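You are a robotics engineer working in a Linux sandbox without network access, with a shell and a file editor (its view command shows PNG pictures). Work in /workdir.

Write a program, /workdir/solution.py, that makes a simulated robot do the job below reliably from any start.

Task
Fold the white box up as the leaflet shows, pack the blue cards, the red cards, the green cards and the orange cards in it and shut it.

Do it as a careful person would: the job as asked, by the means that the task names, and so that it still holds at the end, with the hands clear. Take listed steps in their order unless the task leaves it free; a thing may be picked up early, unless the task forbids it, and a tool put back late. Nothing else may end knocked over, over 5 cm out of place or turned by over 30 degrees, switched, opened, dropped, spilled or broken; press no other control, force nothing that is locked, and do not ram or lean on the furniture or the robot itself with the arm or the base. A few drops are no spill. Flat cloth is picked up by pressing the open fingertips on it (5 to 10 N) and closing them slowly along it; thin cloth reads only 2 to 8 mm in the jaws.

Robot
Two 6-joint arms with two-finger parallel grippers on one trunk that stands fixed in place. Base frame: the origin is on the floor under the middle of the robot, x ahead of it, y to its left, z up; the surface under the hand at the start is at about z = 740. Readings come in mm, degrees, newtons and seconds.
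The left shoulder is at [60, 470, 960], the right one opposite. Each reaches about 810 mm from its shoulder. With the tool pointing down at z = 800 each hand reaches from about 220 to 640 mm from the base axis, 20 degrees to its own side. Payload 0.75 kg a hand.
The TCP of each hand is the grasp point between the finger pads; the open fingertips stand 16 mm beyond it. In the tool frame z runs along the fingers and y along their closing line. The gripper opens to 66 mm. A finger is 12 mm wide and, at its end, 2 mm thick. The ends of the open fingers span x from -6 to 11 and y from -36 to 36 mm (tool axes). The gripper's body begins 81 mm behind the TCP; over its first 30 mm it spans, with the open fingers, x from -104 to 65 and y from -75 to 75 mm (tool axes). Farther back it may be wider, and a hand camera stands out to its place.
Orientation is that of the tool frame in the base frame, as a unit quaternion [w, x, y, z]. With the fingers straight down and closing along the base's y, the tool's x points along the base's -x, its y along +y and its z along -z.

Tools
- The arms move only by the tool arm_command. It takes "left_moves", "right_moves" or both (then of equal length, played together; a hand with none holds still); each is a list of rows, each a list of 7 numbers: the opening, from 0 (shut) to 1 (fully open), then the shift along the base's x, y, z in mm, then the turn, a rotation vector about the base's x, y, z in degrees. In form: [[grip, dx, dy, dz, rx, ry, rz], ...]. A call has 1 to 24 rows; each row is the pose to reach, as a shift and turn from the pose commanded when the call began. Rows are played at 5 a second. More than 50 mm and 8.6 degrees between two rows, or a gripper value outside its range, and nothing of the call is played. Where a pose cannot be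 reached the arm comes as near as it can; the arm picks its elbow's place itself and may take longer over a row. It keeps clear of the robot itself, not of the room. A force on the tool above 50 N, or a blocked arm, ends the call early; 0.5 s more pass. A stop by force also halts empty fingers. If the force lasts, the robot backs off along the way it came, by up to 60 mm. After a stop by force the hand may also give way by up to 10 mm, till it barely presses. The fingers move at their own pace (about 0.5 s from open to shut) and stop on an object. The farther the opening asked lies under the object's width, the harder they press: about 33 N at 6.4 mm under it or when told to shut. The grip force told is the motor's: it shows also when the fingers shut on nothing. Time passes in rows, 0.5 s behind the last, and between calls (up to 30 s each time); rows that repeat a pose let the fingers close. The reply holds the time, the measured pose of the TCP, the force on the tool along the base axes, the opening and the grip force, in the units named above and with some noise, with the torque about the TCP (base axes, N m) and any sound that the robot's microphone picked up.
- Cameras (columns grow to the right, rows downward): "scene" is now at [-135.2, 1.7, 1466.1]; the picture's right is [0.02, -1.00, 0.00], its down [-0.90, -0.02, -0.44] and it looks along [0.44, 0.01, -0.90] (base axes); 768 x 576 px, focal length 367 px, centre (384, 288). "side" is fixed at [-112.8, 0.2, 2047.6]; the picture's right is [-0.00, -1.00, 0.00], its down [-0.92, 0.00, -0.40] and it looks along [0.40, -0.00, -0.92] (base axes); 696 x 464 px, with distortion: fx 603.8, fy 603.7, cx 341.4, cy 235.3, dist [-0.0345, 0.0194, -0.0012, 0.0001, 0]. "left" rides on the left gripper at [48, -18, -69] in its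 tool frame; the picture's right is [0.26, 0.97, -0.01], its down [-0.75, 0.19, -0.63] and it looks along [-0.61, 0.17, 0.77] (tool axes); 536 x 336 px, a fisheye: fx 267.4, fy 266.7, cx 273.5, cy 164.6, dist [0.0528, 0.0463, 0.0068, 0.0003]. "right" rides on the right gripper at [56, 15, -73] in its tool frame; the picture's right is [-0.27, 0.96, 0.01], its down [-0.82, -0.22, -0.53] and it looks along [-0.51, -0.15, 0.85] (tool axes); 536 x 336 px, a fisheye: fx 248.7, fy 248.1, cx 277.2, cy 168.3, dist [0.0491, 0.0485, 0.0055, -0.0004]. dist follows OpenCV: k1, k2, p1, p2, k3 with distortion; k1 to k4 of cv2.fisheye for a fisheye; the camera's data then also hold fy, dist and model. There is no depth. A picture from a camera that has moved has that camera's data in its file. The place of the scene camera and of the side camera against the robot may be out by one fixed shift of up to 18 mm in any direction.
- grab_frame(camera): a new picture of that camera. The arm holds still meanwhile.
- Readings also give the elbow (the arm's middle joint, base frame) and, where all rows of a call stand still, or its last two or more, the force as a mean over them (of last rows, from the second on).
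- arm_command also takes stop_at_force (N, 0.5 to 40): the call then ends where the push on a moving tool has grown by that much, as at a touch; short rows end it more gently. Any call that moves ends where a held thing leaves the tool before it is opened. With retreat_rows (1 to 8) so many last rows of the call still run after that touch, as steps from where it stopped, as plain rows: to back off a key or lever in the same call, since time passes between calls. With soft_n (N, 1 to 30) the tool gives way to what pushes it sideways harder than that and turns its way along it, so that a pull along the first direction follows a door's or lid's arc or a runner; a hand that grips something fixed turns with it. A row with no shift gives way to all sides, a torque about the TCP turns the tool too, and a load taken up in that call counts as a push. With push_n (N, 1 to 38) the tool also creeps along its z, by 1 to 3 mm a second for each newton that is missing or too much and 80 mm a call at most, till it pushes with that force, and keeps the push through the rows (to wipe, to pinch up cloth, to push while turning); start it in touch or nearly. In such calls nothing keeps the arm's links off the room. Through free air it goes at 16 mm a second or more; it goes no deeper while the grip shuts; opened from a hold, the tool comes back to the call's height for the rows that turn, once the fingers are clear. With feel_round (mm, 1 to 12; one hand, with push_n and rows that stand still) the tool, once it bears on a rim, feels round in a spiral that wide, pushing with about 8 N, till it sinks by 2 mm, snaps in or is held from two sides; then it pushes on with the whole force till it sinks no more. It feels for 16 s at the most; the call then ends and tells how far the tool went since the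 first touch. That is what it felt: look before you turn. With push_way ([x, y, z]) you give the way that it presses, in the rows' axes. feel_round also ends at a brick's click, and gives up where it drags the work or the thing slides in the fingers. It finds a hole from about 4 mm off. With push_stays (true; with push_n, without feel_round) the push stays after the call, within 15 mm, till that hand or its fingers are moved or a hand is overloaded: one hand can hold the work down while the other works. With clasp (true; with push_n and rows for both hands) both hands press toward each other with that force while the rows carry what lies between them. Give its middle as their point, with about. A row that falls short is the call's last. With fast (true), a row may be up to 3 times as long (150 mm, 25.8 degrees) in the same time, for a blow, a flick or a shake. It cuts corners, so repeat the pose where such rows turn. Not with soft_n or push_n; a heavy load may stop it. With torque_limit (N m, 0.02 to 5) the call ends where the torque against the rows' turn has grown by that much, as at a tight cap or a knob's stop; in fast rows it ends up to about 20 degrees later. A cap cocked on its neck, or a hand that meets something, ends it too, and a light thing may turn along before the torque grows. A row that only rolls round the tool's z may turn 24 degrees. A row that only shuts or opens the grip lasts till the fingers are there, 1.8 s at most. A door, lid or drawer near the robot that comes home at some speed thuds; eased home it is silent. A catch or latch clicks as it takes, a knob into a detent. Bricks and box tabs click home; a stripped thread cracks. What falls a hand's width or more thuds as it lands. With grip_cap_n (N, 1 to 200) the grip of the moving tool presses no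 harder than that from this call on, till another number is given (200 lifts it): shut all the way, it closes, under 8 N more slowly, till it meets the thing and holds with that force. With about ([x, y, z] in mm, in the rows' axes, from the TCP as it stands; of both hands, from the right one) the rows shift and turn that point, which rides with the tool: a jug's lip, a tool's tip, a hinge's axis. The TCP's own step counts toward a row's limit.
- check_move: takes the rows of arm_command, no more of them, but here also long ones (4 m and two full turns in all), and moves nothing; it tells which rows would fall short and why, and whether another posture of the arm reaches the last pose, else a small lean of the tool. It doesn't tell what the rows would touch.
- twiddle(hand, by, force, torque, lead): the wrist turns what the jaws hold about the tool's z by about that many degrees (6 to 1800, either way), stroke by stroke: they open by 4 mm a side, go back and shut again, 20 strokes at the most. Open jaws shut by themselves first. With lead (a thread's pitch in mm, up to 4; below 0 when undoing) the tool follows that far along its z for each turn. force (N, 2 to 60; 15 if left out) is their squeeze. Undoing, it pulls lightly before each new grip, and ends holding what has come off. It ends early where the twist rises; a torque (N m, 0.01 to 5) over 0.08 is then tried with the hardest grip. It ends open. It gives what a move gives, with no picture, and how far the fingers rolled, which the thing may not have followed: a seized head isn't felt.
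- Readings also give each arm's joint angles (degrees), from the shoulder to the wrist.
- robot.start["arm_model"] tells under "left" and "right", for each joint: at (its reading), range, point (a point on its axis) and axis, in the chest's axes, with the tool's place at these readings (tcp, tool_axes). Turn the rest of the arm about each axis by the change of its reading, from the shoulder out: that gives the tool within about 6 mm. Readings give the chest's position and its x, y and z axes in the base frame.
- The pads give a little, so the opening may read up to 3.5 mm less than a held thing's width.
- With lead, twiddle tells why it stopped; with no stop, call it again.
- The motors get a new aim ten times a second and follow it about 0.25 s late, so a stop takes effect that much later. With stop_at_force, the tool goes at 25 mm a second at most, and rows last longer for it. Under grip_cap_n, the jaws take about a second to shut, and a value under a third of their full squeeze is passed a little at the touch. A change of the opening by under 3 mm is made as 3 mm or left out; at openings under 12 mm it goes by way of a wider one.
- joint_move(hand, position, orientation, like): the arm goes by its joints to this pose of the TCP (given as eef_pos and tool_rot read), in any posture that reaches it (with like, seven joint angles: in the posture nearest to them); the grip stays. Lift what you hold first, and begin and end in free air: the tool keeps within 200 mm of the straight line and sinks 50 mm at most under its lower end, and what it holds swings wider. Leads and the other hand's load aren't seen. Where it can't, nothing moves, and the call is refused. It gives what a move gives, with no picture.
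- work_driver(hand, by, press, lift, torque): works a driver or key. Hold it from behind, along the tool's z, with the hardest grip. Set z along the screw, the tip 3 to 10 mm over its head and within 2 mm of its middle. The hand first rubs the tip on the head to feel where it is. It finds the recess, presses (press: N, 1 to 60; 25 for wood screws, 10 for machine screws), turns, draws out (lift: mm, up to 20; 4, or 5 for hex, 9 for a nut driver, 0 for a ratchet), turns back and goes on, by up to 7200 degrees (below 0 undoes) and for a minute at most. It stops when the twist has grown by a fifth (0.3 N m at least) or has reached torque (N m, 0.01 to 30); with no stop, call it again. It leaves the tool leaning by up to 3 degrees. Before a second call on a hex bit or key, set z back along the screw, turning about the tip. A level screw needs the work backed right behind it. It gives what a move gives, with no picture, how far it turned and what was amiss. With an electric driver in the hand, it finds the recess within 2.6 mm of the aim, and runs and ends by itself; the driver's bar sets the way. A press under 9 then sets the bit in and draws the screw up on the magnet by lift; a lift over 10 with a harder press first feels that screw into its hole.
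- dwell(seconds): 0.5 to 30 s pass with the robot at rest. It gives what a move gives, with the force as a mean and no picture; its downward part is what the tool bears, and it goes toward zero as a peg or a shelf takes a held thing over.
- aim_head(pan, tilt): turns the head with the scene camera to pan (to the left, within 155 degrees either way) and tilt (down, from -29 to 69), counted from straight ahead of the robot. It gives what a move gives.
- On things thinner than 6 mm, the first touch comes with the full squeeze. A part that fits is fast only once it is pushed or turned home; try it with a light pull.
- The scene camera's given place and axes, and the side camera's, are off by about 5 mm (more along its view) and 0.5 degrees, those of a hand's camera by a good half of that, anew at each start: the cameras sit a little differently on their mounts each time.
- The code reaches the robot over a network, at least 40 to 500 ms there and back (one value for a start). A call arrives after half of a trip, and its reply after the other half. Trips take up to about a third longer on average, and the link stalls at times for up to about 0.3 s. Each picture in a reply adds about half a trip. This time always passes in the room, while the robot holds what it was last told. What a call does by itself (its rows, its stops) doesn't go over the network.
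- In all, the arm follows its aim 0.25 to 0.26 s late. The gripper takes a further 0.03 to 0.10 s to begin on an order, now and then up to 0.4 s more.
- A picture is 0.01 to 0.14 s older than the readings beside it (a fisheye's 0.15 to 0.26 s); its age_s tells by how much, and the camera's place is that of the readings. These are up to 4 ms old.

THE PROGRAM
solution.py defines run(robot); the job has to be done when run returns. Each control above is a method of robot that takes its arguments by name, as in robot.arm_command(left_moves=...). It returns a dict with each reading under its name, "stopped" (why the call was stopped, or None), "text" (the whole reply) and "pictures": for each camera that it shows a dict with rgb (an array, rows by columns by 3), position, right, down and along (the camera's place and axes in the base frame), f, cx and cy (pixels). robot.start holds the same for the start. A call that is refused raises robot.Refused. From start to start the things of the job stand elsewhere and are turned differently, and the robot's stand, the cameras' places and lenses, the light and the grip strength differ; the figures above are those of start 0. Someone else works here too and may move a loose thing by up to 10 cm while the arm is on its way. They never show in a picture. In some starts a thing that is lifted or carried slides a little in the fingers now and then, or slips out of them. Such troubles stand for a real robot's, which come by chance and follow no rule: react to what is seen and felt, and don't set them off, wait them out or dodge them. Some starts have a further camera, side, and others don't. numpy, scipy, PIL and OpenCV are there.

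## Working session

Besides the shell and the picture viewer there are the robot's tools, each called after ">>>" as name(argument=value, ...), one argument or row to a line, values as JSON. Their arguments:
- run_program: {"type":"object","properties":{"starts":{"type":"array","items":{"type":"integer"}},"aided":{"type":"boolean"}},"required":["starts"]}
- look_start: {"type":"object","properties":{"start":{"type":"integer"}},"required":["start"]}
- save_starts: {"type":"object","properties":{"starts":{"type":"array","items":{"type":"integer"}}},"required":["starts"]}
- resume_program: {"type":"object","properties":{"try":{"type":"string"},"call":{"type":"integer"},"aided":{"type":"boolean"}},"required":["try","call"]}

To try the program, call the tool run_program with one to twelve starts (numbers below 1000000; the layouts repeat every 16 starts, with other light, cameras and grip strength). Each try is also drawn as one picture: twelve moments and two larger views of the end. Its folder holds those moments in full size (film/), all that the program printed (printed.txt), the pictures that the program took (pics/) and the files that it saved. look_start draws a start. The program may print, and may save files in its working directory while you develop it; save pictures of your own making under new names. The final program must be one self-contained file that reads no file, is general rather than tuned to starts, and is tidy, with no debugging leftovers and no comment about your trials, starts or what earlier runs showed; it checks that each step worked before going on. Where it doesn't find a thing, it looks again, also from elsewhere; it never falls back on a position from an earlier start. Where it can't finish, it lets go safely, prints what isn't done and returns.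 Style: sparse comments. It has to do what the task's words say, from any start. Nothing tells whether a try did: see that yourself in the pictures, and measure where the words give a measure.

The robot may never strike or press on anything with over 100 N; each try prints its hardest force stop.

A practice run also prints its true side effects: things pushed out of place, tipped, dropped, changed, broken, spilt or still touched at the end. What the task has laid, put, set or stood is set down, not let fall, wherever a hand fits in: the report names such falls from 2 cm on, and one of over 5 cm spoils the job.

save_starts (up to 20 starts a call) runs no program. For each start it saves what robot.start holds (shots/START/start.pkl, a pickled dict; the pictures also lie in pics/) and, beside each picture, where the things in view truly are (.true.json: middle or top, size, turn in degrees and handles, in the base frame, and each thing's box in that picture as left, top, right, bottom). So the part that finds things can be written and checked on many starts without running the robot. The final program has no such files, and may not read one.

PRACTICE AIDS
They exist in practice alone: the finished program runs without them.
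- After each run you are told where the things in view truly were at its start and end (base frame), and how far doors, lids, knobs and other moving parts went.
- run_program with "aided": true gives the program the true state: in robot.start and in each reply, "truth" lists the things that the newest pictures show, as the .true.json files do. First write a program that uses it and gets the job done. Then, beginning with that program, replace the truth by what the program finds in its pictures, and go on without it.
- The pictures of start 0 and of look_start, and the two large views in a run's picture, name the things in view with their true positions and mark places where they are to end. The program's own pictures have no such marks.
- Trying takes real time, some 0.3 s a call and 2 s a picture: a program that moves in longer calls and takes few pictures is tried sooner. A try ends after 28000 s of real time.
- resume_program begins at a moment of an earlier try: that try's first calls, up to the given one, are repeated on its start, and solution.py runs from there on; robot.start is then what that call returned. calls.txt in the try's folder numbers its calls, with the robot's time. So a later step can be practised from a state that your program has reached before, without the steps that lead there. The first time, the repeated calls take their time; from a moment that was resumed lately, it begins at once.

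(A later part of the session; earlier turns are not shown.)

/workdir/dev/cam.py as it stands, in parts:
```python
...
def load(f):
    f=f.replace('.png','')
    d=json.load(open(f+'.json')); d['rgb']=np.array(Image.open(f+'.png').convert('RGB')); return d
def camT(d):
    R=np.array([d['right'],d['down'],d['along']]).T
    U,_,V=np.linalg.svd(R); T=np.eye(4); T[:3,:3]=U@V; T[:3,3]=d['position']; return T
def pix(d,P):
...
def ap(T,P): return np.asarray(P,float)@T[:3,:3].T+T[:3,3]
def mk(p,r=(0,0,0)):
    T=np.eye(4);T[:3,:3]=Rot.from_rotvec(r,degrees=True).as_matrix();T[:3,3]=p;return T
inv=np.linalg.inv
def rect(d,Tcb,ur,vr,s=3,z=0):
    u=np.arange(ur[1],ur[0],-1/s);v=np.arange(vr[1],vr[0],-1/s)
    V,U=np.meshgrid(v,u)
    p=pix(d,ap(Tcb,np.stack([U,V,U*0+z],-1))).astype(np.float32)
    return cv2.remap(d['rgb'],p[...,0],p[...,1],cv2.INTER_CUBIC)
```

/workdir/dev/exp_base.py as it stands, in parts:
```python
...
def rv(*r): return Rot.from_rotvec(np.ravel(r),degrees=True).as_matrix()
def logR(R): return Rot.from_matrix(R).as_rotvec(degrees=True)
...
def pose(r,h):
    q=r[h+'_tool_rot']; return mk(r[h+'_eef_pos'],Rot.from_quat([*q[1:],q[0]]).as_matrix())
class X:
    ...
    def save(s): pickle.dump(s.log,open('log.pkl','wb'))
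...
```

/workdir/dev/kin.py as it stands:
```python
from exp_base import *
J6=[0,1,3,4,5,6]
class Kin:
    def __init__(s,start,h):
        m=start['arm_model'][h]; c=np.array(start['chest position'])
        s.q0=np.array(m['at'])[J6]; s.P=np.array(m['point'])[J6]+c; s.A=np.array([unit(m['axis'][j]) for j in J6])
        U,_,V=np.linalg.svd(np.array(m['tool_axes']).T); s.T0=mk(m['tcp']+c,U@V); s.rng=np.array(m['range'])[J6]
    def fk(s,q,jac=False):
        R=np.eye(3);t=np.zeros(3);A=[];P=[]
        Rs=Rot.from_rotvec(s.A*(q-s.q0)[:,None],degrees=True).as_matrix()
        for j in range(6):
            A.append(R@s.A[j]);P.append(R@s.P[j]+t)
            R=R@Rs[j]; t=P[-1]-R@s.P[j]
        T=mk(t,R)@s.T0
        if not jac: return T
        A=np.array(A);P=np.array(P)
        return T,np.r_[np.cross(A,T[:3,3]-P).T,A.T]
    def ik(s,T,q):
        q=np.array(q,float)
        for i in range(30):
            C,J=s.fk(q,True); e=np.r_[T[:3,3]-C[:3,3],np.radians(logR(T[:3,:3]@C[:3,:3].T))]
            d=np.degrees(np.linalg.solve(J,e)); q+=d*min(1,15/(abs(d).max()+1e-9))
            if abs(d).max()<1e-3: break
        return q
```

```bash
cd /workdir/dev
cat > flat.py <<'E'
from kin import *
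from cam import pix,camT,rect
from PIL import Image
half=[(0,-183),(41.5,-183),(43,-186),(74,-186),(75.5,-183),(103,-183),(103,-131),(106.5,-131),(108,-131),(108,-137),(143,-137),(154,-116),(154,-78.3),(155.7,-78.3),(155.7,78.3),(154,78.3),(154,114),(144,133),(108,133),(108,131),(102,131),(102,134),(112,136),(124,145),(135,160),(144,180),(144,261),(102,277),(102,283.5),(98,283.5),(85,324.5),(0,324.5)]
slot=[(40,-72.3),(77,-72.3),(77,-76.8),(40,-76.8),(40,-72.3)]
def samples(step=4):
    P=[];N=[]
    for poly in(half,slot):
        for a,b in zip(poly,poly[1:]):
            a=np.array(a,float);b=np.array(b,float);l=np.linalg.norm(b-a)
            if l<4.4: continue
            n=max(1,int(l/step))
            for t in (np.arange(n)+.5)/n:
                if l>10 and min(t,1-t)*l<2: continue
                for s in(1,-1):
                    p=a+(b-a)*t;d=(b-a)/l
                    P.append((s*p[0],p[1],3));N.append((s*d[1],-d[0],0))
    return np.array(P),np.array(N)
P,N=samples()
def feat(rgb):
    f=rgb.astype(np.float32)
    return f
def fit(d,T,radii=(30,30,16,8,5,4),dbg=False):
    f=d['rgb'].astype(np.float32); ch=(f[...,2]+5)/(f[...,0]+f[...,1]+10)*2
    img=np.dstack([f[...,2],ch,f.max(2)])
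    for R in radii:
        Pc=ap(T,P); p=pix(d,Pc); tang=pix(d,ap(T,P+np.cross(N,(0,0,1))))-p; n=np.c_[tang[:,1],-tang[:,0]]; n/=np.linalg.norm(n,axis=1)[:,None]
        n*=np.sign((n*(pix(d,ap(T,P+N))-p)).sum(1))[:,None]
        s=np.arange(-R-3,R+3.1,.5); g=(p[:,None]+n[:,None]*s[:,None]).astype(np.float32)
        pr=cv2.remap(img,g[...,0],g[...,1],cv2.INTER_LINEAR)
        b,c,v=pr[...,0],pr[...,1],pr[...,2]
        white=np.percentile(f[...,2],90)
        gr=b[:,4:-8]-b[:,8:-4]; ok=(b[:,:-12]>.7*white)&(v[:,12:]>.25*white)&(c[:,:-12]-c[:,12:]>.1)
        sc=gr*ok*(1-.3*abs(s[6:-6])/R); k=sc.argmax(1); i=np.arange(len(k))
        good=(sc[i,k]>8)&(k>0)&(k<sc.shape[1]-1)&(Pc[:,2]>10); k=np.clip(k,1,sc.shape[1]-2)
        a0,a1,a2=gr[i,k-1],gr[i,k],gr[i,k+1]; good&=(a1>=a0)&(a1>=a2)
        off=s[6:-6][k]+.25*(a0-a2)/(a0-2*a1+a2-1e-6)
        tg=(p+n*off[:,None])[good]; n=n[good]; Q=P[good]
        if len(Q)<20: return T,0,9,None
        for it in range(8):
            Pc=ap(T,Q); p=pix(d,Pc); e=((tg-p)*n).sum(1)
            G=np.stack([((pix(d,Pc+dd*.01)-p)*n).sum(1)*100 for dd in np.eye(3)],1)
            J=np.c_[G,np.cross(Pc,G)*np.pi/180]
            sg=max(.6,R/3*.7**it); w=1/(1+(e/sg)**2)/sg**2
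            Hs=(J.T*w)@J
            x=np.linalg.solve(Hs+np.diag([.02]*3+[.1]*3),(J.T*w)@e); T=mk(x[:3],rv(x[3:]))@T
    return T,int((abs(e)<1.5).sum()),np.median(abs(e)),Hs
if __name__=='__main__':
  out=[]
  for s in (0,3,12):
    L=pickle.load(open(f'../runs/004_start{s}/log.pkl','rb'))
    for i,l in enumerate(L):
        if l['name']=='grab_frame':
            h=l['kw']['camera']; d=l['r']['pictures'][h]; t={x['name']:x for x in l['r']['truth']}
            if 'white box' not in t: continue
            b=t['white box']; B=mk(np.array(b['centre'])-[0,0,1.5],rv(0,0,b['yaw']))
            T,n,e,Hs=fit(d,inv(camT(d))@B)
            out.append(dict(s=s,h=h,d=d,B=B,T=T,n=n,e=e,H=Hs,r=L[i-1]['r'],start={k:v for k,v in L[0]['r'].items() if k!='pictures'},i=i))
  pickle.dump(out,open('fits.pkl','wb'))
  print(np.percentile([o['n'] for o in out],[5,25,50,75]),np.percentile([o['e'] for o in out],[25,50,75,95]).tolist())
  acc=0;W=0
  for o in out:
    if o['h']=='scene' or o['n']<90 or o['e']>.7: continue
    d=dict(o['d']); f=d['rgb'].astype(np.float32); wh=np.percentile(f[...,2],90)
    m=cv2.morphologyEx((f.max(2)<.5*wh).astype(np.uint8),cv2.MORPH_OPEN,np.ones((9,9)))
    m=1-cv2.dilate(m,np.ones((15,15))); m[:3]=m[-3:]=0;m[:,:3]=m[:,-3:]=0
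    d['rgb']=np.dstack([f[...,2]/wh,m,m]).astype(np.float32)
    im=rect(d,o['T'],(-165.125,164.875),(-195,335),4,3)
    V,U=np.meshgrid(np.arange(335,-195,-.25),np.arange(164.875,-165.125,-.25)); c=inv(o['T'])[:3,3]
    w=np.clip(im[...,1],0,1)/((U-c[0])**2+(V-c[1])**2+c[2]**2)**3
    acc=acc+im[...,0]*w;W=W+w
  im=((acc+acc[::-1])/(W+W[::-1]))[:660]
  np.save('avg.npy',im)
  cs,_=cv2.findContours((im>.68).astype(np.uint8),cv2.RETR_LIST,cv2.CHAIN_APPROX_NONE)
  for c in cs:
    if len(c)>150: print([(round(164.875-p[1]/4,1),round(335-p[0]/4,1)) for p in cv2.approxPolyDP(c,2.5,True)[:,0].tolist()])
  v=cv2.cvtColor(np.clip(im*230,0,255).astype(np.uint8),cv2.COLOR_GRAY2RGB)
  for poly in(half,slot): cv2.polylines(v,[np.array([((335-b)*4,(164.875-a)*4) for a,b in poly]).round().astype(np.int32)],False,(255,0,0))
  Image.fromarray(v).resize((1590,495),Image.LANCZOS).save('../pics/a.png')
E
time python3 flat.py
```

```text
[ 63.6  90.5 110.  141.5] [0.09987128374125664, 0.12590182285673313, 0.15805469576530407, 0.23867011317835915]
[(77.4, -74.2), (76.4, -77.0), (41.1, -77.0), (39.9, -76.0), (40.9, -72.2), (76.6, -72.2)]
[(100.4, -183.0), (101.6, -181.5), (103.9, -130.8), (107.9, -129.5), (108.1, -92.2), (107.9, -86.2), (106.6, -82.2), (107.1, -79.0), (108.6, -78.2), (110.1, -79.5), (110.4, -137.0), (143.1, -137.0), (153.4, -117.5), (153.6, -79.2), (155.4, -77.5), (155.9, 67.2), (155.6, 76.5), (153.9, 79.5), (154.1, 112.8), (143.9, 132.8), (111.1, 132.5), (110.4, 131.5), (110.4, 80.8), (108.6, 77.8), (106.9, 82.5), (107.1, 128.0), (106.4, 129.5), (103.1, 130.5), (103.6, 134.8), (111.4, 137.0), (119.6, 142.2), (127.9, 151.2), (136.1, 164.0), (143.6, 179.2), (143.9, 260.2), (103.1, 277.0), (103.1, 282.8), (101.6, 284.0), (97.6, 284.0), (85.1, 324.5), (0.6, 324.5), (0.1, -183.0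), (41.4, -183.2), (43.9, -186.0), (72.9, -186.2), (75.4, -185.5), (77.6, -183.2)]
real	0m48.617s
user	0m42.175s
sys	0m8.262s
```

View /workdir/pics/a.png

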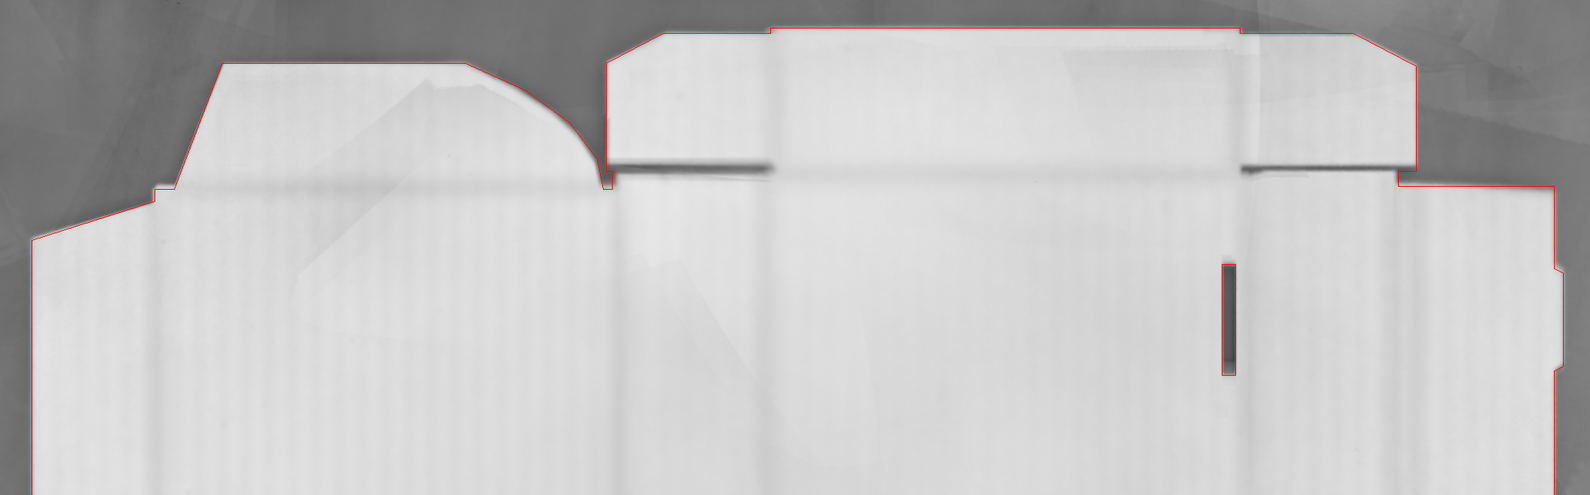

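```bash
cd /workdir/dev; python3 - <<'E'
import re
s=open('flat.py').read()
s=re.sub(r'half=\[.*\]\n','half=[(0,-183),(41.3,-183),(44,-186.1),(74.5,-186.1),(77.3,-183),(101.5,-183),(103.5,-137.5),(103.5,-130.8),(108,-130.8),(110,-130.8),(110,-137),(143.5,-137),(153.6,-117),(153.6,-78.3),(155.7,-78.3),(155.7,78.3),(153.8,78.3),(153.8,113),(143.8,133),(110,133),(110,130.6),(106.5,130.6),(103.3,130.6),(103.3,134.6),(111.4,137),(119.6,142.2),(127.9,151.2),(136.1,164),(143.9,179.7),(143.9,260.5),(103.3,277),(103.3,283.7),(97.6,283.7),(85.1,324.5),(0,324.5)]\n',s,1)
open('flat.py','w').write(s)
E
python3 flat.py | head -1
cat > err.py <<'E'
from flat import *
from scipy.optimize import least_squares
np.set_printoptions(precision=2)
def feats(k,q):
    T,J=k.fk(q,True); z=T[:3,2]; x=T[:3,0]
    Jw=J[:3]+np.cross(J[3:].T,-200*z).T
    return -Jw[2]/300,-np.cross(J[3:].T,z)[:,2],-np.cross(J[3:].T,x)[:,2]
out=pickle.load(open('fits.pkl','rb'))
for s in (0,3,12):
  for o in out:
    if o['s']==s and o['h']=='scene':
        E=inv(o['B'])@camT(o['d'])@o['T']; print(s,'scene',E[:3,3],logR(E[:3,:3]))
  for h in H:
    O=[o for o in out if o['s']==s and o['h']==h and o['n']>70 and o['e']<.3]
    k=Kin(O[0]['start'],h)
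    for j,o in enumerate(O):
        M=pose(o['r'],h); o['X']=inv(M)@camT(o['d']); o['q']=k.ik(M,np.array(o['r'][h+'_joint angles'])[J6])
        Tt=o['B']@inv(o['T'])@inv(o['X']); o['dp']=Tt[:3,3]-M[:3,3]; o['dr']=logR(Tt[:3,:3]@M[:3,:3].T); o['f']=feats(k,o['q'])
        if s==0 and h=='left' and j<12: print('  ',o['i'],o['q'].round(0),o['dp'],o['dr'],k.ik(Tt,o['q'])-o['q'])
    print(s,h,len(O),'dp',np.mean([o['dp'] for o in O],0),np.std([o['dp'] for o in O],0),'dr',np.mean([o['dr'] for o in O],0),np.std([o['dr'] for o in O],0))
    def res(p):
        R=[]
        for o in O:
            w,tz,tx=o['f']
            dq=p[:6]+np.array([0,p[18]*w[1],p[19]*w[2],p[20]*tz[3],p[21]*tz[4],0])
            Bc=o['B']@mk(p[12:15],rv(p[15:18]))
            Tt=Bc@inv(o['T'])@inv(o['X']@mk(p[6:9],rv(p[9:12]))); M=k.fk(o['q']+dq)
            R.append(np.r_[Tt[:3,3]-M[:3,3],logR(Tt[:3,:3]@M[:3,:3].T)])
        return np.array(R)
    pri=np.array([3]*6+[3]*3+[.4]*3+[.5,.5,.5,.05,.05,.4]+[1]*4)
    r=least_squares(lambda p:np.r_[(res(p)*[1,1,1,3,3,3]).ravel(),p/pri],np.zeros(22),loss='soft_l1')
    print('    off',r.x[:6],'cam',r.x[6:12],'flex',r.x[18:],'res',res(r.x).std(0))
E
python3 err.py
```

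```text
[ 68.6  95.  113.  144.5] [0.09146147911783944, 0.11247120970065495, 0.14718232254229485, 0.22068987457183226]
0 scene [ 6.83  6.12 12.31] [-0.15  0.14 -0.42]
   7 [ 64.  34.  86. -17.  52. 131.] [-1.26 -4.26  5.29] [ 3.08 -1.13 -0.8 ] [ 1.24  1.34 -3.42 -1.93  4.61  0.1 ]
   9 [ 64.  35.  84. -17.  52. 131.] [-1.01 -3.97  5.04] [ 3.04 -1.17 -0.82] [ 1.18  1.33 -3.36 -1.94  4.51  0.08]
   12 [ 57.  28. 104. -21.  34. -27.] [1.01 2.5  4.38] [ 3.12 -1.04 -1.04] [ 0.73  0.11 -1.25 -2.29  3.5   0.18]
   14 [ 56.  26. 103. -21.  35. -27.] [0.74 2.81 4.31] [ 3.21 -1.1  -0.92] [ 0.77  0.1  -1.21 -2.5   3.53  0.38]
   16 [51. 55. 54. 10. 80. 44.] [-2.42  2.3   5.61] [ 3.03 -0.2  -1.44] [ 0.83  0.92 -2.91 -2.22  4.18  0.71]
   18 [52. 54. 53. 11. 80. 44.] [-2.58  2.96  5.38] [ 3.04 -0.36 -1.44] [ 0.83  0.77 -2.63 -2.33  3.99  0.65]
   20 [ 48.  51.  49.   6.  84. -56.] [1.09 4.82 4.74] [ 3.41 -0.52 -0.93] [ 0.55  1.32 -3.47 -2.72  4.32  0.42]
   22 [ 47.  53.  48.   6.  84. -56.] [0.98 5.13 4.85] [ 3.39 -0.5  -0.89] [ 0.53  1.22 -3.28 -2.71  4.21  0.42]
   25 [29. 38. 81. 36. 62. 18.] [-7.45  2.75  1.58] [ 2.14  0.51 -2.7 ] [ 0.65 -0.2  -0.65 -2.66  2.51  0.56]
   27 [30. 39. 80. 36. 62. 19.] [-7.28  2.85  1.76] [ 2.14  0.61 -2.71] [ 0.62 -0.14 -0.78 -2.65  2.67  0.62]
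   29 [ 52.  23. 118. -44.  31. 101.] [-1.3  -2.33  6.53] [ 3.04 -0.97 -0.96] [ 1.52  0.01 -1.39 -0.38  3.96 -1.04]
   31 [ 53.  24. 116. -43.  32. 102.] [-1.47 -2.05  6.11] [ 3.02 -1.11 -1.08] [ 1.52  0.03 -1.24 -0.81  3.78 -0.7 ]
0 left 32 dp [-2.44  1.89  4.66] [3.16 3.31 3.16] dr [ 2.92 -0.45 -1.49] [0.54 0.87 0.87]
    off [ 0.64  1.77 -1.39 -2.35  2.65  0.16] cam [ 0.82  1.58 -7.45  0.14  0.09  0.05] flex [-0.26 -0.71  0.07  0.4 ] res [1.57 1.26 0.94 0.21 0.22 0.39]
0 right 33 dp [ 1.01  2.76 -2.65] [2.1  2.35 2.  ] dr [ 0.83  0.21 -2.52] [0.8  0.77 0.3 ]
    off [ 0.41  0.65 -0.85 -0.25 -0.32  2.69] cam [ 0.17  1.01  2.35 -0.11 -0.02  0.02] flex [-0.17  0.46  0.02 -0.17] res [1.82 1.79 1.42 0.36 0.48 0.23]
3 scene [-6.56 -2.93  3.11] [-0.23  1.    0.29]
3 left 34 dp [ 0.13 -0.76 -1.09] [2.03 1.37 2.4 ] dr [-0.28  0.86  1.68] [0.4  0.46 0.31]
    off [-0.01  0.11 -0.24  0.49  0.79  1.54] cam [ 2.1  -0.87  0.93  0.03 -0.02 -0.08] flex [ 0.19 -0.64  0.18 -0.  ] res [1.4  0.93 1.49 0.38 0.23 0.17]
3 right 29 dp [-2.61  2.94 -3.99] [3.29 3.06 2.08] dr [ 1.77 -1.05 -2.  ] [1.18 1.01 1.29]
    off [ 0.49 -0.2   0.44 -0.28 -3.11  2.2 ] cam [-2.17  0.28  1.94 -0.13 -0.09  0.  ] flex [-0.08  0.85 -0.09  0.16] res [2.08 2.31 1.11 0.22 0.48 0.43]
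12 scene [-2.22  6.32 17.34] [-0.15  0.25  0.23]
12 left 32 dp [-0.4   0.34  2.86] [2.19 2.27 1.88] dr [-0.87 -0.28  1.35] [0.53 0.48 0.39]
    off [-0.05  0.06  0.14  0.41 -0.73  1.22] cam [ 0.56  0.4  -4.43 -0.44 -0.02 -0.07] flex [ 0.11 -0.27  0.08 -0.19] res [1.34 1.55 1.62 0.28 0.28 0.28]
12 right 28 dp [ 3.85 -0.8  -1.11] [2.24 2.57 1.55] dr [ 0.62  1.35 -3.24] [0.5  0.67 0.43]
    off [-0.6  -0.07  0.3   1.02  0.12  2.27] cam [ 1.61  1.21  2.45 -0.05  0.02  0.04] flex [-0.02 -0.12 -0.29  0.15] res [1.36 1.66 0.74 0.17 0.3  0.3 ]<stdin>:3: DeprecationWarning: 'count' is passed as positional argument
```

```bash
cd /workdir/dev; cat > err2.py <<'E'
from flat import *
from scipy.optimize import least_squares
np.set_printoptions(precision=2)
def feats(k,q):
    T,J=k.fk(q,True); z=T[:3,2]; x=T[:3,0]
    Jw=J[:3]+np.cross(J[3:].T,-200*z).T
    return -Jw[2]/300,-np.cross(J[3:].T,z)[:,2],-np.cross(J[3:].T,x)[:,2]
out=pickle.load(open('fits.pkl','rb'))
for s in (0,3,12):
  for h in H:
    O=[o for o in out if o['s']==s and o['h']==h and o['n']>70 and o['e']<.3]
    k=Kin(O[0]['start'],h)
    for j,o in enumerate(O):
        M=pose(o['r'],h); o['X']=inv(M)@camT(o['d']); o['q']=k.ik(M,np.array(o['r'][h+'_joint angles'])[J6]); o['f']=feats(k,o['q'])
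    qm=np.mean([o['q'] for o in O],0)
    def res(p):
        R=[]
        for o in O:
            w,tz,tx=o['f']
            dq=p[:6]+np.array([0,p[18]*w[1],p[19]*w[2],p[20]*np.tanh(tz[3]*10),p[21]*np.tanh(tz[4]*10),0])+p[22:28]*(o['q']-qm)/100
            Bc=o['B']@mk(p[12:15],rv(p[15:18]))
            Tt=Bc@inv(o['T'])@inv(mk(p[6:9],rv(p[9:12]))@o['X']); M=k.fk(o['q']+dq)
            R.append(np.r_[Tt[:3,3]-M[:3,3],logR(Tt[:3,:3]@M[:3,:3].T)])
        return np.array(R)
    print(s,h)
    for name,pri in (('base',[3]*6+[3]*3+[.4]*3+[15,15,15,.05,.05,.4]+[1]*4+[.001]*6),('all',[3]*6+[10]*3+[3]*3+[15,15,15,2,2,2]+[1]*4+[.001]*6),('gain',[3]*6+[3]*3+[.4]*3+[15,15,15,2,2,2]+[1]*4+[1]*6)):
        r=least_squares(lambda p:np.r_[(res(p)*[2,2,2,6,6,6]).ravel(),p/pri],np.zeros(28),x_scale=pri); x=r.x
        print('  ',name,'res',res(x).std(0),*( ('\n      off',x[:6],'cam',x[6:12],'base',x[12:18],'flex',x[18:22],'gain',x[22:]) if name=='gain' else ()))
E
python3 err2.py
```

```text
0 left
   base res [1.47 1.2  0.93 0.22 0.23 0.39]
   all res [1.23 1.19 0.86 0.23 0.24 0.38]
   gain res [1.17 1.12 0.8  0.2  0.25 0.33] 
      off [-5.63  1.4  -2.38 -2.32  2.58  0.16] cam [ 3.72  0.23 -6.5  -0.05  0.18 -0.  ] base [51.49 53.61 -8.37  0.02  0.46  6.35] flex [ 0.59 -0.19  0.03  0.15] gain [-0.61 -0.94  0.87 -0.38  0.41 -0.37]
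0 right
   base res [1.64 1.51 1.47 0.36 0.43 0.25]
   all res [1.62 1.52 1.31 0.33 0.41 0.26]
   gain res [1.65 1.37 1.29 0.35 0.41 0.23] 
      off [ 0.02 -3.36  1.12 -0.18  0.28  2.26] cam [-1.96 -0.36 -2.53  0.2  -0.21  0.04] base [ 4.95  1.84 25.7   1.1  -1.17  0.48] flex [ 0.66 -1.41 -0.26 -0.17] gain [ 0.27 -0.82 -0.72  0.42 -0.    0.2 ]
3 left
   base res [1.26 0.95 1.42 0.37 0.23 0.17]
   all res [1.19 1.02 1.34 0.3  0.26 0.17]
   gain res [1.14 0.81 1.24 0.25 0.24 0.2 ] 
      off [ 0.12 -1.16 -0.62  0.36  0.82  1.73] cam [ 0.77  1.69  0.58  0.09  0.06 -0.03] base [ 2.62 -5.03 11.73 -0.92 -0.77  0.01] flex [ 0.49 -0.69 -0.23  0.15] gain [-0.9   0.47  1.05 -0.3   1.57 -0.09]
3 right
   base res [1.99 2.12 1.14 0.22 0.46 0.46]
   all res [1.91 2.04 1.35 0.2  0.45 0.46]
   gain res [2.15 1.27 1.14 0.25 0.42 0.46] 
      off [ 1.19  0.04  1.76 -0.07 -2.98  2.06] cam [-0.88 -2.17  0.41  0.17  0.02  0.04] base [-2.62  7.96 15.47  0.86 -0.2   1.46] flex [-1.28 -0.23 -0.11 -0.03] gain [-0.5   0.53 -1.98  0.44 -0.06 -0.24]
12 left
   base res [1.24 1.54 1.4  0.28 0.3  0.28]
   all res [1.23 1.56 1.25 0.29 0.31 0.28]
   gain res [1.19 1.56 1.25 0.28 0.31 0.28] 
      off [-0.04  1.05 -1.21  0.72 -0.83  1.13] cam [ 1.56  0.13 -3.22  0.13 -0.45 -0.02] base [ 0.53 -3.22 -2.82 -0.27  0.48  0.18] flex [-0.2   0.88 -0.13 -0.1 ] gain [ 0.02  0.13  0.39 -0.52 -0.14  0.03]
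12 right
   base res [1.1  1.53 0.85 0.2  0.28 0.29]
   all res [1.1  1.52 0.86 0.2  0.28 0.29]
   gain res [1.11 1.06 0.78 0.15 0.28 0.34] 
      off [-1.04 -1.45  1.01  0.9   0.42  2.32] cam [-2.98  0.99 -1.31 -0.04  0.02  0.04] base [ 3.48 -3.32 12.8   0.42 -0.43 -0.32] flex [ 0.07 -0.46 -0.27 -0.19] gain [-1.32 -0.2  -0.64 -0.25 -0.63  0.18]
```

```bash
cd /workdir/dev
python3 - <<'E'
from cam import *
W=Image.new('RGB',(4*440,4*320))
for s in range(16):
    d=load(f'../shots/{s}/pics/000_side'); b=json.load(open(f'../shots/{s}/pics/000_scene.true.json'))['things'][0]
    im=rect(d,inv(camT(d))@mk((0,0,b['centre'][2])),(100,900),(-550,550),.4).copy()
    for x in range(200,900,100): cv2.line(im,(0,int((900-x)*.4)),(14 if x%200 else 28,int((900-x)*.4)),(255,255,0))
    cv2.line(im,(0,280),(440,280),(255,255,0))
    cv2.putText(im,str(s),(35,18),0,.6,(255,255,0),2)
    W.paste(Image.fromarray(im),((s%4)*440,(s//4)*320))
W.save('../pics/a.png')
E
```

```text
(no output)
```

View /workdir/pics/a.png

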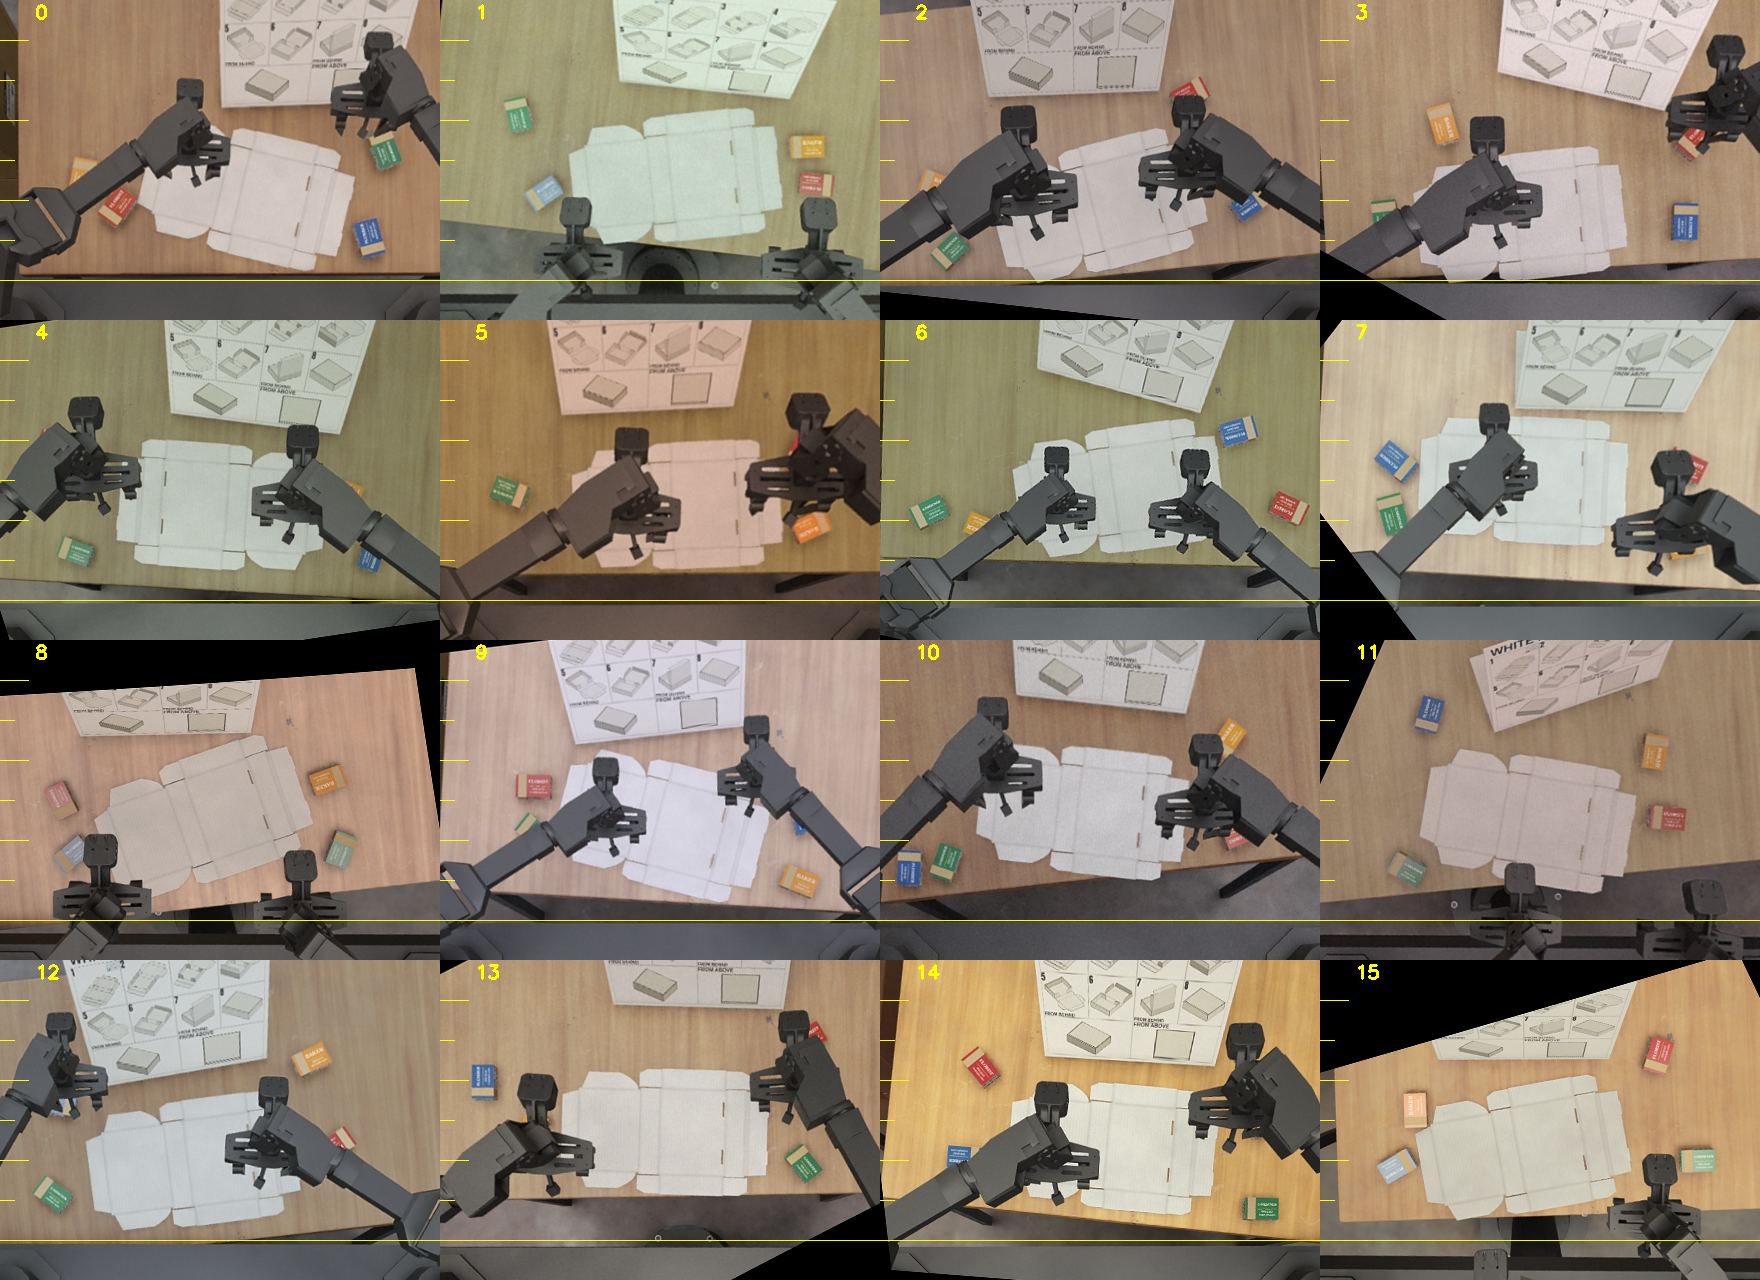

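```bash
cd /workdir/dev
python3 - <<'E'
from cam import *
from kin import pose,pickle
import exp_base as eb
rows=[]
np.set_printoptions(precision=1,suppress=True,linewidth=200)
C=[]
ims=[]
for s in range(16):
    st=pickle.load(open(f'../shots/{s}/start.pkl','rb'))
    for h in('left','right'):
        d=st['pictures'][h]; X=inv(pose(st,h))@camT(d); C.append(np.r_[X[:3,3],X[:3,2]*100,d['f'],st[h+'_finger_gap']])
        if s<4:
          for sg in(1,-1):
            xx,zz=np.meshgrid(np.arange(-40,30,1/3),np.arange(-70,30,1/3))
            p=pix(d,ap(inv(X),np.stack([xx,xx*0+33*sg,zz],-1))).astype(np.float32)
            im=cv2.remap(d['rgb'],p[...,0],p[...,1],cv2.INTER_LINEAR); im=(255*(im/255)**.5).astype(np.uint8)
            cv2.line(im,(34*3,86*3),(51*3,86*3),(255,0,0)); cv2.line(im,(120,0),(120,300),(255,255,0))
            ims.append(im)
    print(s,list(st['pictures']),st['pictures']['scene']['position'],st['pictures']['scene']['f'],st['head pan, tilt'],st['left_eef_pos'],st['right_eef_pos']) if s<6 else 0
C=np.array(C);print(C.min(0),C.max(0),sep='\n')
Image.fromarray(np.vstack([np.hstack(ims[::2]),np.hstack(ims[1::2])])).save('../pics/a.png')
E
```

```text
0 ['scene', 'right', 'left', 'side'] [-135.2    1.7 1466.1] 367.3 [1.3, 63.7] [346.0, 69.5, 999.9] [448.8, -274.7, 973.9]
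1 ['scene', 'right', 'left', 'side'] [-115.4    9.4 1487.3] 350.7 [5.8, 48.9] [330.5, 124.6, 978.8] [334.8, -250.0, 1054.8]
2 ['scene', 'right', 'left', 'side'] [-117.3   -4.4 1484.2] 340.4 [-2.8, 50.9] [259.1, 130.5, 1076.7] [329.7, -123.6, 980.0]
3 ['scene', 'right', 'left', 'side'] [-117.8  -17.4 1485.6] 290.5 [-11.1, 50.0] [270.5, 102.9, 1063.7] [450.0, -269.3, 969.1]
4 ['scene', 'right', 'left', 'side'] [-117.5    8.2 1484.4] 331.3 [5.2, 50.8] [369.6, 194.6, 1011.5] [322.8, -142.0, 1024.7]
5 ['scene', 'right', 'left', 'side'] [-134.9   -0.3 1466.2] 359.0 [-0.1, 63.6] [277.3, 82.7, 1054.9] [318.3, -154.7, 1062.1]
[ 43.9 -20.8 -75.  -64.7 -19.7  75.2 245.1  65.9]
[ 56.   19.7 -68.9 -50.1  22.6  84.7 285.6  66. ]
```

View /workdir/pics/a.png

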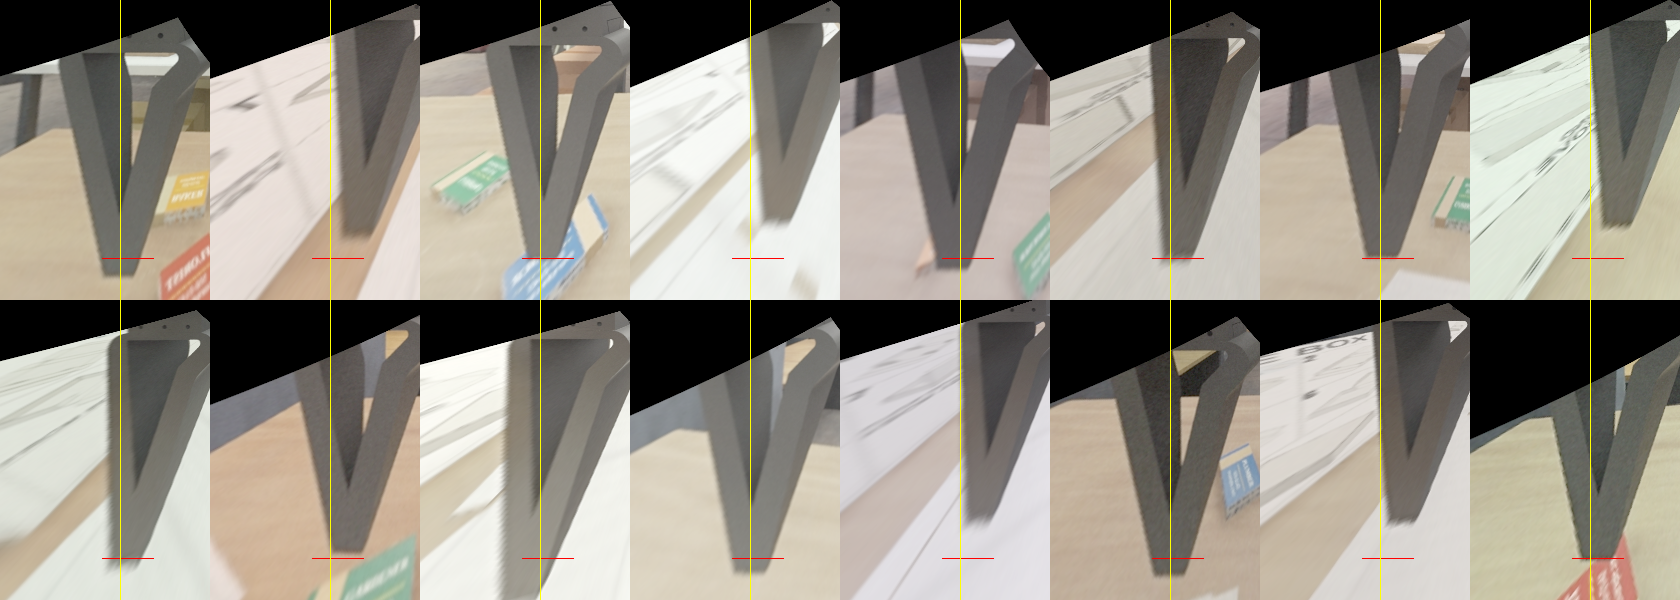

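>>> save_starts(
  starts=[16,20,23,36,1004],
)

```text
shots/16: start.pkl, pics/000_scene.true.json, pics/000_right.true.json, pics/000_left.true.json, pics/000_side.true.json
shots/20: start.pkl, pics/000_scene.true.json, pics/000_right.true.json, pics/000_left.true.json, pics/000_side.true.json
shots/23: start.pkl, pics/000_scene.true.json, pics/000_right.true.json, pics/000_left.true.json, pics/000_side.true.json
shots/36: start.pkl, pics/000_scene.true.json, pics/000_right.true.json, pics/000_left.true.json, pics/000_side.true.json
shots/1004: start.pkl, pics/000_scene.true.json, pics/000_right.true.json, pics/000_left.true.json, pics/000_side.true.json
```

```bash
cd /workdir; python3 - <<'E'
import json,pickle
for s in (0,16,4,20,36,7,23,12,1004):
    t=json.load(open(f'shots/{s}/pics/000_scene.true.json'))['things']
    print(s,list(pickle.load(open(f'shots/{s}/start.pkl','rb'))['pictures']),[ (x['name'][:3],[int(v) for v in x['centre']],int(x['size'][1]),int(x['yaw'])) for x in t if 'size' in x and 'centre' in x])
E
```

```text
0 ['scene', 'right', 'left', 'side'] [('whi', [396, -119, 742], 163, -13), ('blu', [296, -354, 750], 57, 15), ('red', [373, 264, 750], 57, -36), ('gre', [515, -391, 750], 57, -160), ('ora', [445, 348, 750], 57, 169)]
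16 ['scene', 'right', 'left', 'side'] [('whi', [396, -119, 742], 163, -13), ('blu', [296, -354, 750], 57, 15), ('red', [373, 264, 750], 57, -36), ('gre', [515, -391, 750], 57, -160), ('ora', [445, 348, 750], 57, 169)]
4 ['scene', 'right', 'left', 'side'] [('whi', [426, 64, 740], 163, 176), ('blu', [304, -374, 748], 51, 161), ('red', [570, 404, 748], 51, -108), ('gre', [307, 354, 748], 51, -109), ('ora', [437, -316, 748], 51, -20)]
20 ['scene', 'right', 'left', 'side'] [('whi', [426, 64, 740], 163, 176), ('blu', [304, -374, 748], 51, 161), ('red', [570, 404, 748], 51, -108), ('gre', [307, 354, 748], 51, -109), ('ora', [437, -316, 748], 51, -20)]
36 ['scene', 'right', 'left', 'side'] [('whi', [426, 64, 740], 163, 176), ('blu', [304, -374, 748], 51, 161), ('red', [570, 404, 748], 51, -108), ('gre', [307, 354, 748], 51, -109), ('ora', [437, -316, 748], 51, -20)]
7 ['scene', 'right', 'left', 'side'] [('whi', [490, -18, 747], 163, -3), ('blu', [533, 363, 755], 60, 51), ('red', [523, -344, 755], 60, -115), ('gre', [405, 371, 755], 60, -165), ('ora', [331, -349, 755], 60, 101)]
23 ['scene', 'right', 'left', 'side'] [('whi', [490, -18, 747], 163, -3), ('blu', [533, 363, 755], 60, 51), ('red', [523, -344, 755], 60, -115), ('gre', [405, 371, 755], 60, -165), ('ora', [331, -349, 755], 60, 101)]
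12 ['scene', 'right', 'left', 'side'] [('whi', [401, -1, 742], 163, 7), ('blu', [533, 395, 749], 54, 81), ('red', [432, -282, 749], 54, 125), ('gre', [311, 410, 749], 54, -127), ('ora', [641, -221, 749], 54, -64)]
1004 ['scene', 'right', 'left', 'side'] [('whi', [401, -1, 742], 163, 7), ('blu', [533, 396, 749], 54, 81), ('red', [432, -282, 749], 54, 126), ('gre', [311, 411, 749], 54, -127), ('ora', [641, -221, 749], 54, -64)]
```

```bash
cd /workdir/dev
cat > fing.py <<'E'
from kin import *
from cam import pix,camT
from scipy.optimize import minimize
import glob
np.set_printoptions(precision=2)
def model(flare=.21,half=33,toe=0,w=10):
    P=[];D=[]
    for s in(1,-1):
        for d in np.linspace(2,50,13): P.append((-2.5-flare*d,s*(half+toe*d),16-d));D.append(((flare,-s*toe,1),(-1,0,0)))
        for x in np.linspace(-1,w-4,6): P.append((x,s*half,16));D.append(((1,0,0),(0,0,1)))
    return np.array(P),np.array(D)
def fit(d,X,M,t0=None):
    P,D=M; Xi=inv(X); g=d['rgb'].astype(np.float32).max(2); g=np.minimum(g,np.percentile(g,70))
    p=pix(d,ap(Xi,P)); a=pix(d,ap(Xi,P+D[:,0]))-p; n=a[:,::-1]*[1,-1]; n/=np.linalg.norm(n,axis=1)[:,None]; n*=np.sign((n*(pix(d,ap(Xi,P+D[:,1]))-p)).sum(1))[:,None]
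    def sc(t,im,r):
        p=pix(d,ap(Xi,P[None]-np.atleast_2d(t)[:,None]))
        o,i=[cv2.remap(im,*(p+s*r*n).astype(np.float32).transpose(2,0,1),cv2.INTER_LINEAR) for s in(1,-1)]
        return ((o-i)/(o+i+20)).mean(1)
    t=np.zeros(3) if t0 is None else t0
    for st,k,r in (((1,8,2),) if t0 is None else ())+((.4,4,1.2),(.12,4,1)):
        G=t+np.mgrid[-k:k+1,-k:k+1,-k:k+1].reshape(3,-1).T*st
        s=sc(G,cv2.GaussianBlur(g,(0,0),r*.6),r); t=G[s.argmax()]
    return t,s.max()
if __name__=='__main__':
    S=[]
    for f in sorted(glob.glob('../shots/*/start.pkl')):
        st=pickle.load(open(f,'rb'))
        for h in H: d=st['pictures'][h]; X=inv(pose(st,h))@camT(d); S.append((d,X,fit(d,X,model())[0]))
    for kw in [{},dict(flare=.17),dict(flare=.19),dict(flare=.23),dict(flare=.25),dict(toe=.02),dict(toe=-.02),dict(half=34),dict(half=32)]:
        R=[fit(d,X,model(**kw),t) for d,X,t in S]; T=np.array([r[0] for r in R])
        print(kw,np.mean([r[1] for r in R]).round(4),np.median(T,0),T.mean(0),T.std(0))
E
python3 fing.py
```

```text
{} 0.263 [-1.34  0.82  0.4 ] [-1.01  0.58  0.13] [2.74 2.3  3.19]
{'flare': 0.17} 0.2338 [-0.58  0.8   0.24] [-0.26  0.61  0.11] [2.92 2.4  3.28]
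{'flare': 0.19} 0.252 [-1.06  0.82  0.32] [-0.56  0.58  0.06] [2.77 2.33 3.19]
{'flare': 0.23} 0.2584 [-1.74  0.76  0.32] [-1.44  0.59  0.16] [2.71 2.25 3.19]
{'flare': 0.25} 0.2393 [-2.08  0.7   0.42] [-1.81  0.59  0.16] [2.74 2.26 3.21]
{'toe': 0.02} 0.2582 [-0.76  0.86  0.16] [-0.49  0.57  0.22] [2.89 2.37 3.3 ]
{'toe': -0.02} 0.2455 [-1.82  0.76  0.42] [-1.62  0.58  0.17] [2.74 2.25 3.21]
{'half': 34} 0.2559 [ 0.32  0.36 -1.68] [ 0.5   0.64 -1.92] [2.83 2.18 3.24]
{'half': 32} 0.25 [-2.82  0.86  2.42] [-2.53  0.5   2.1 ] [2.76 2.44 3.23]
```

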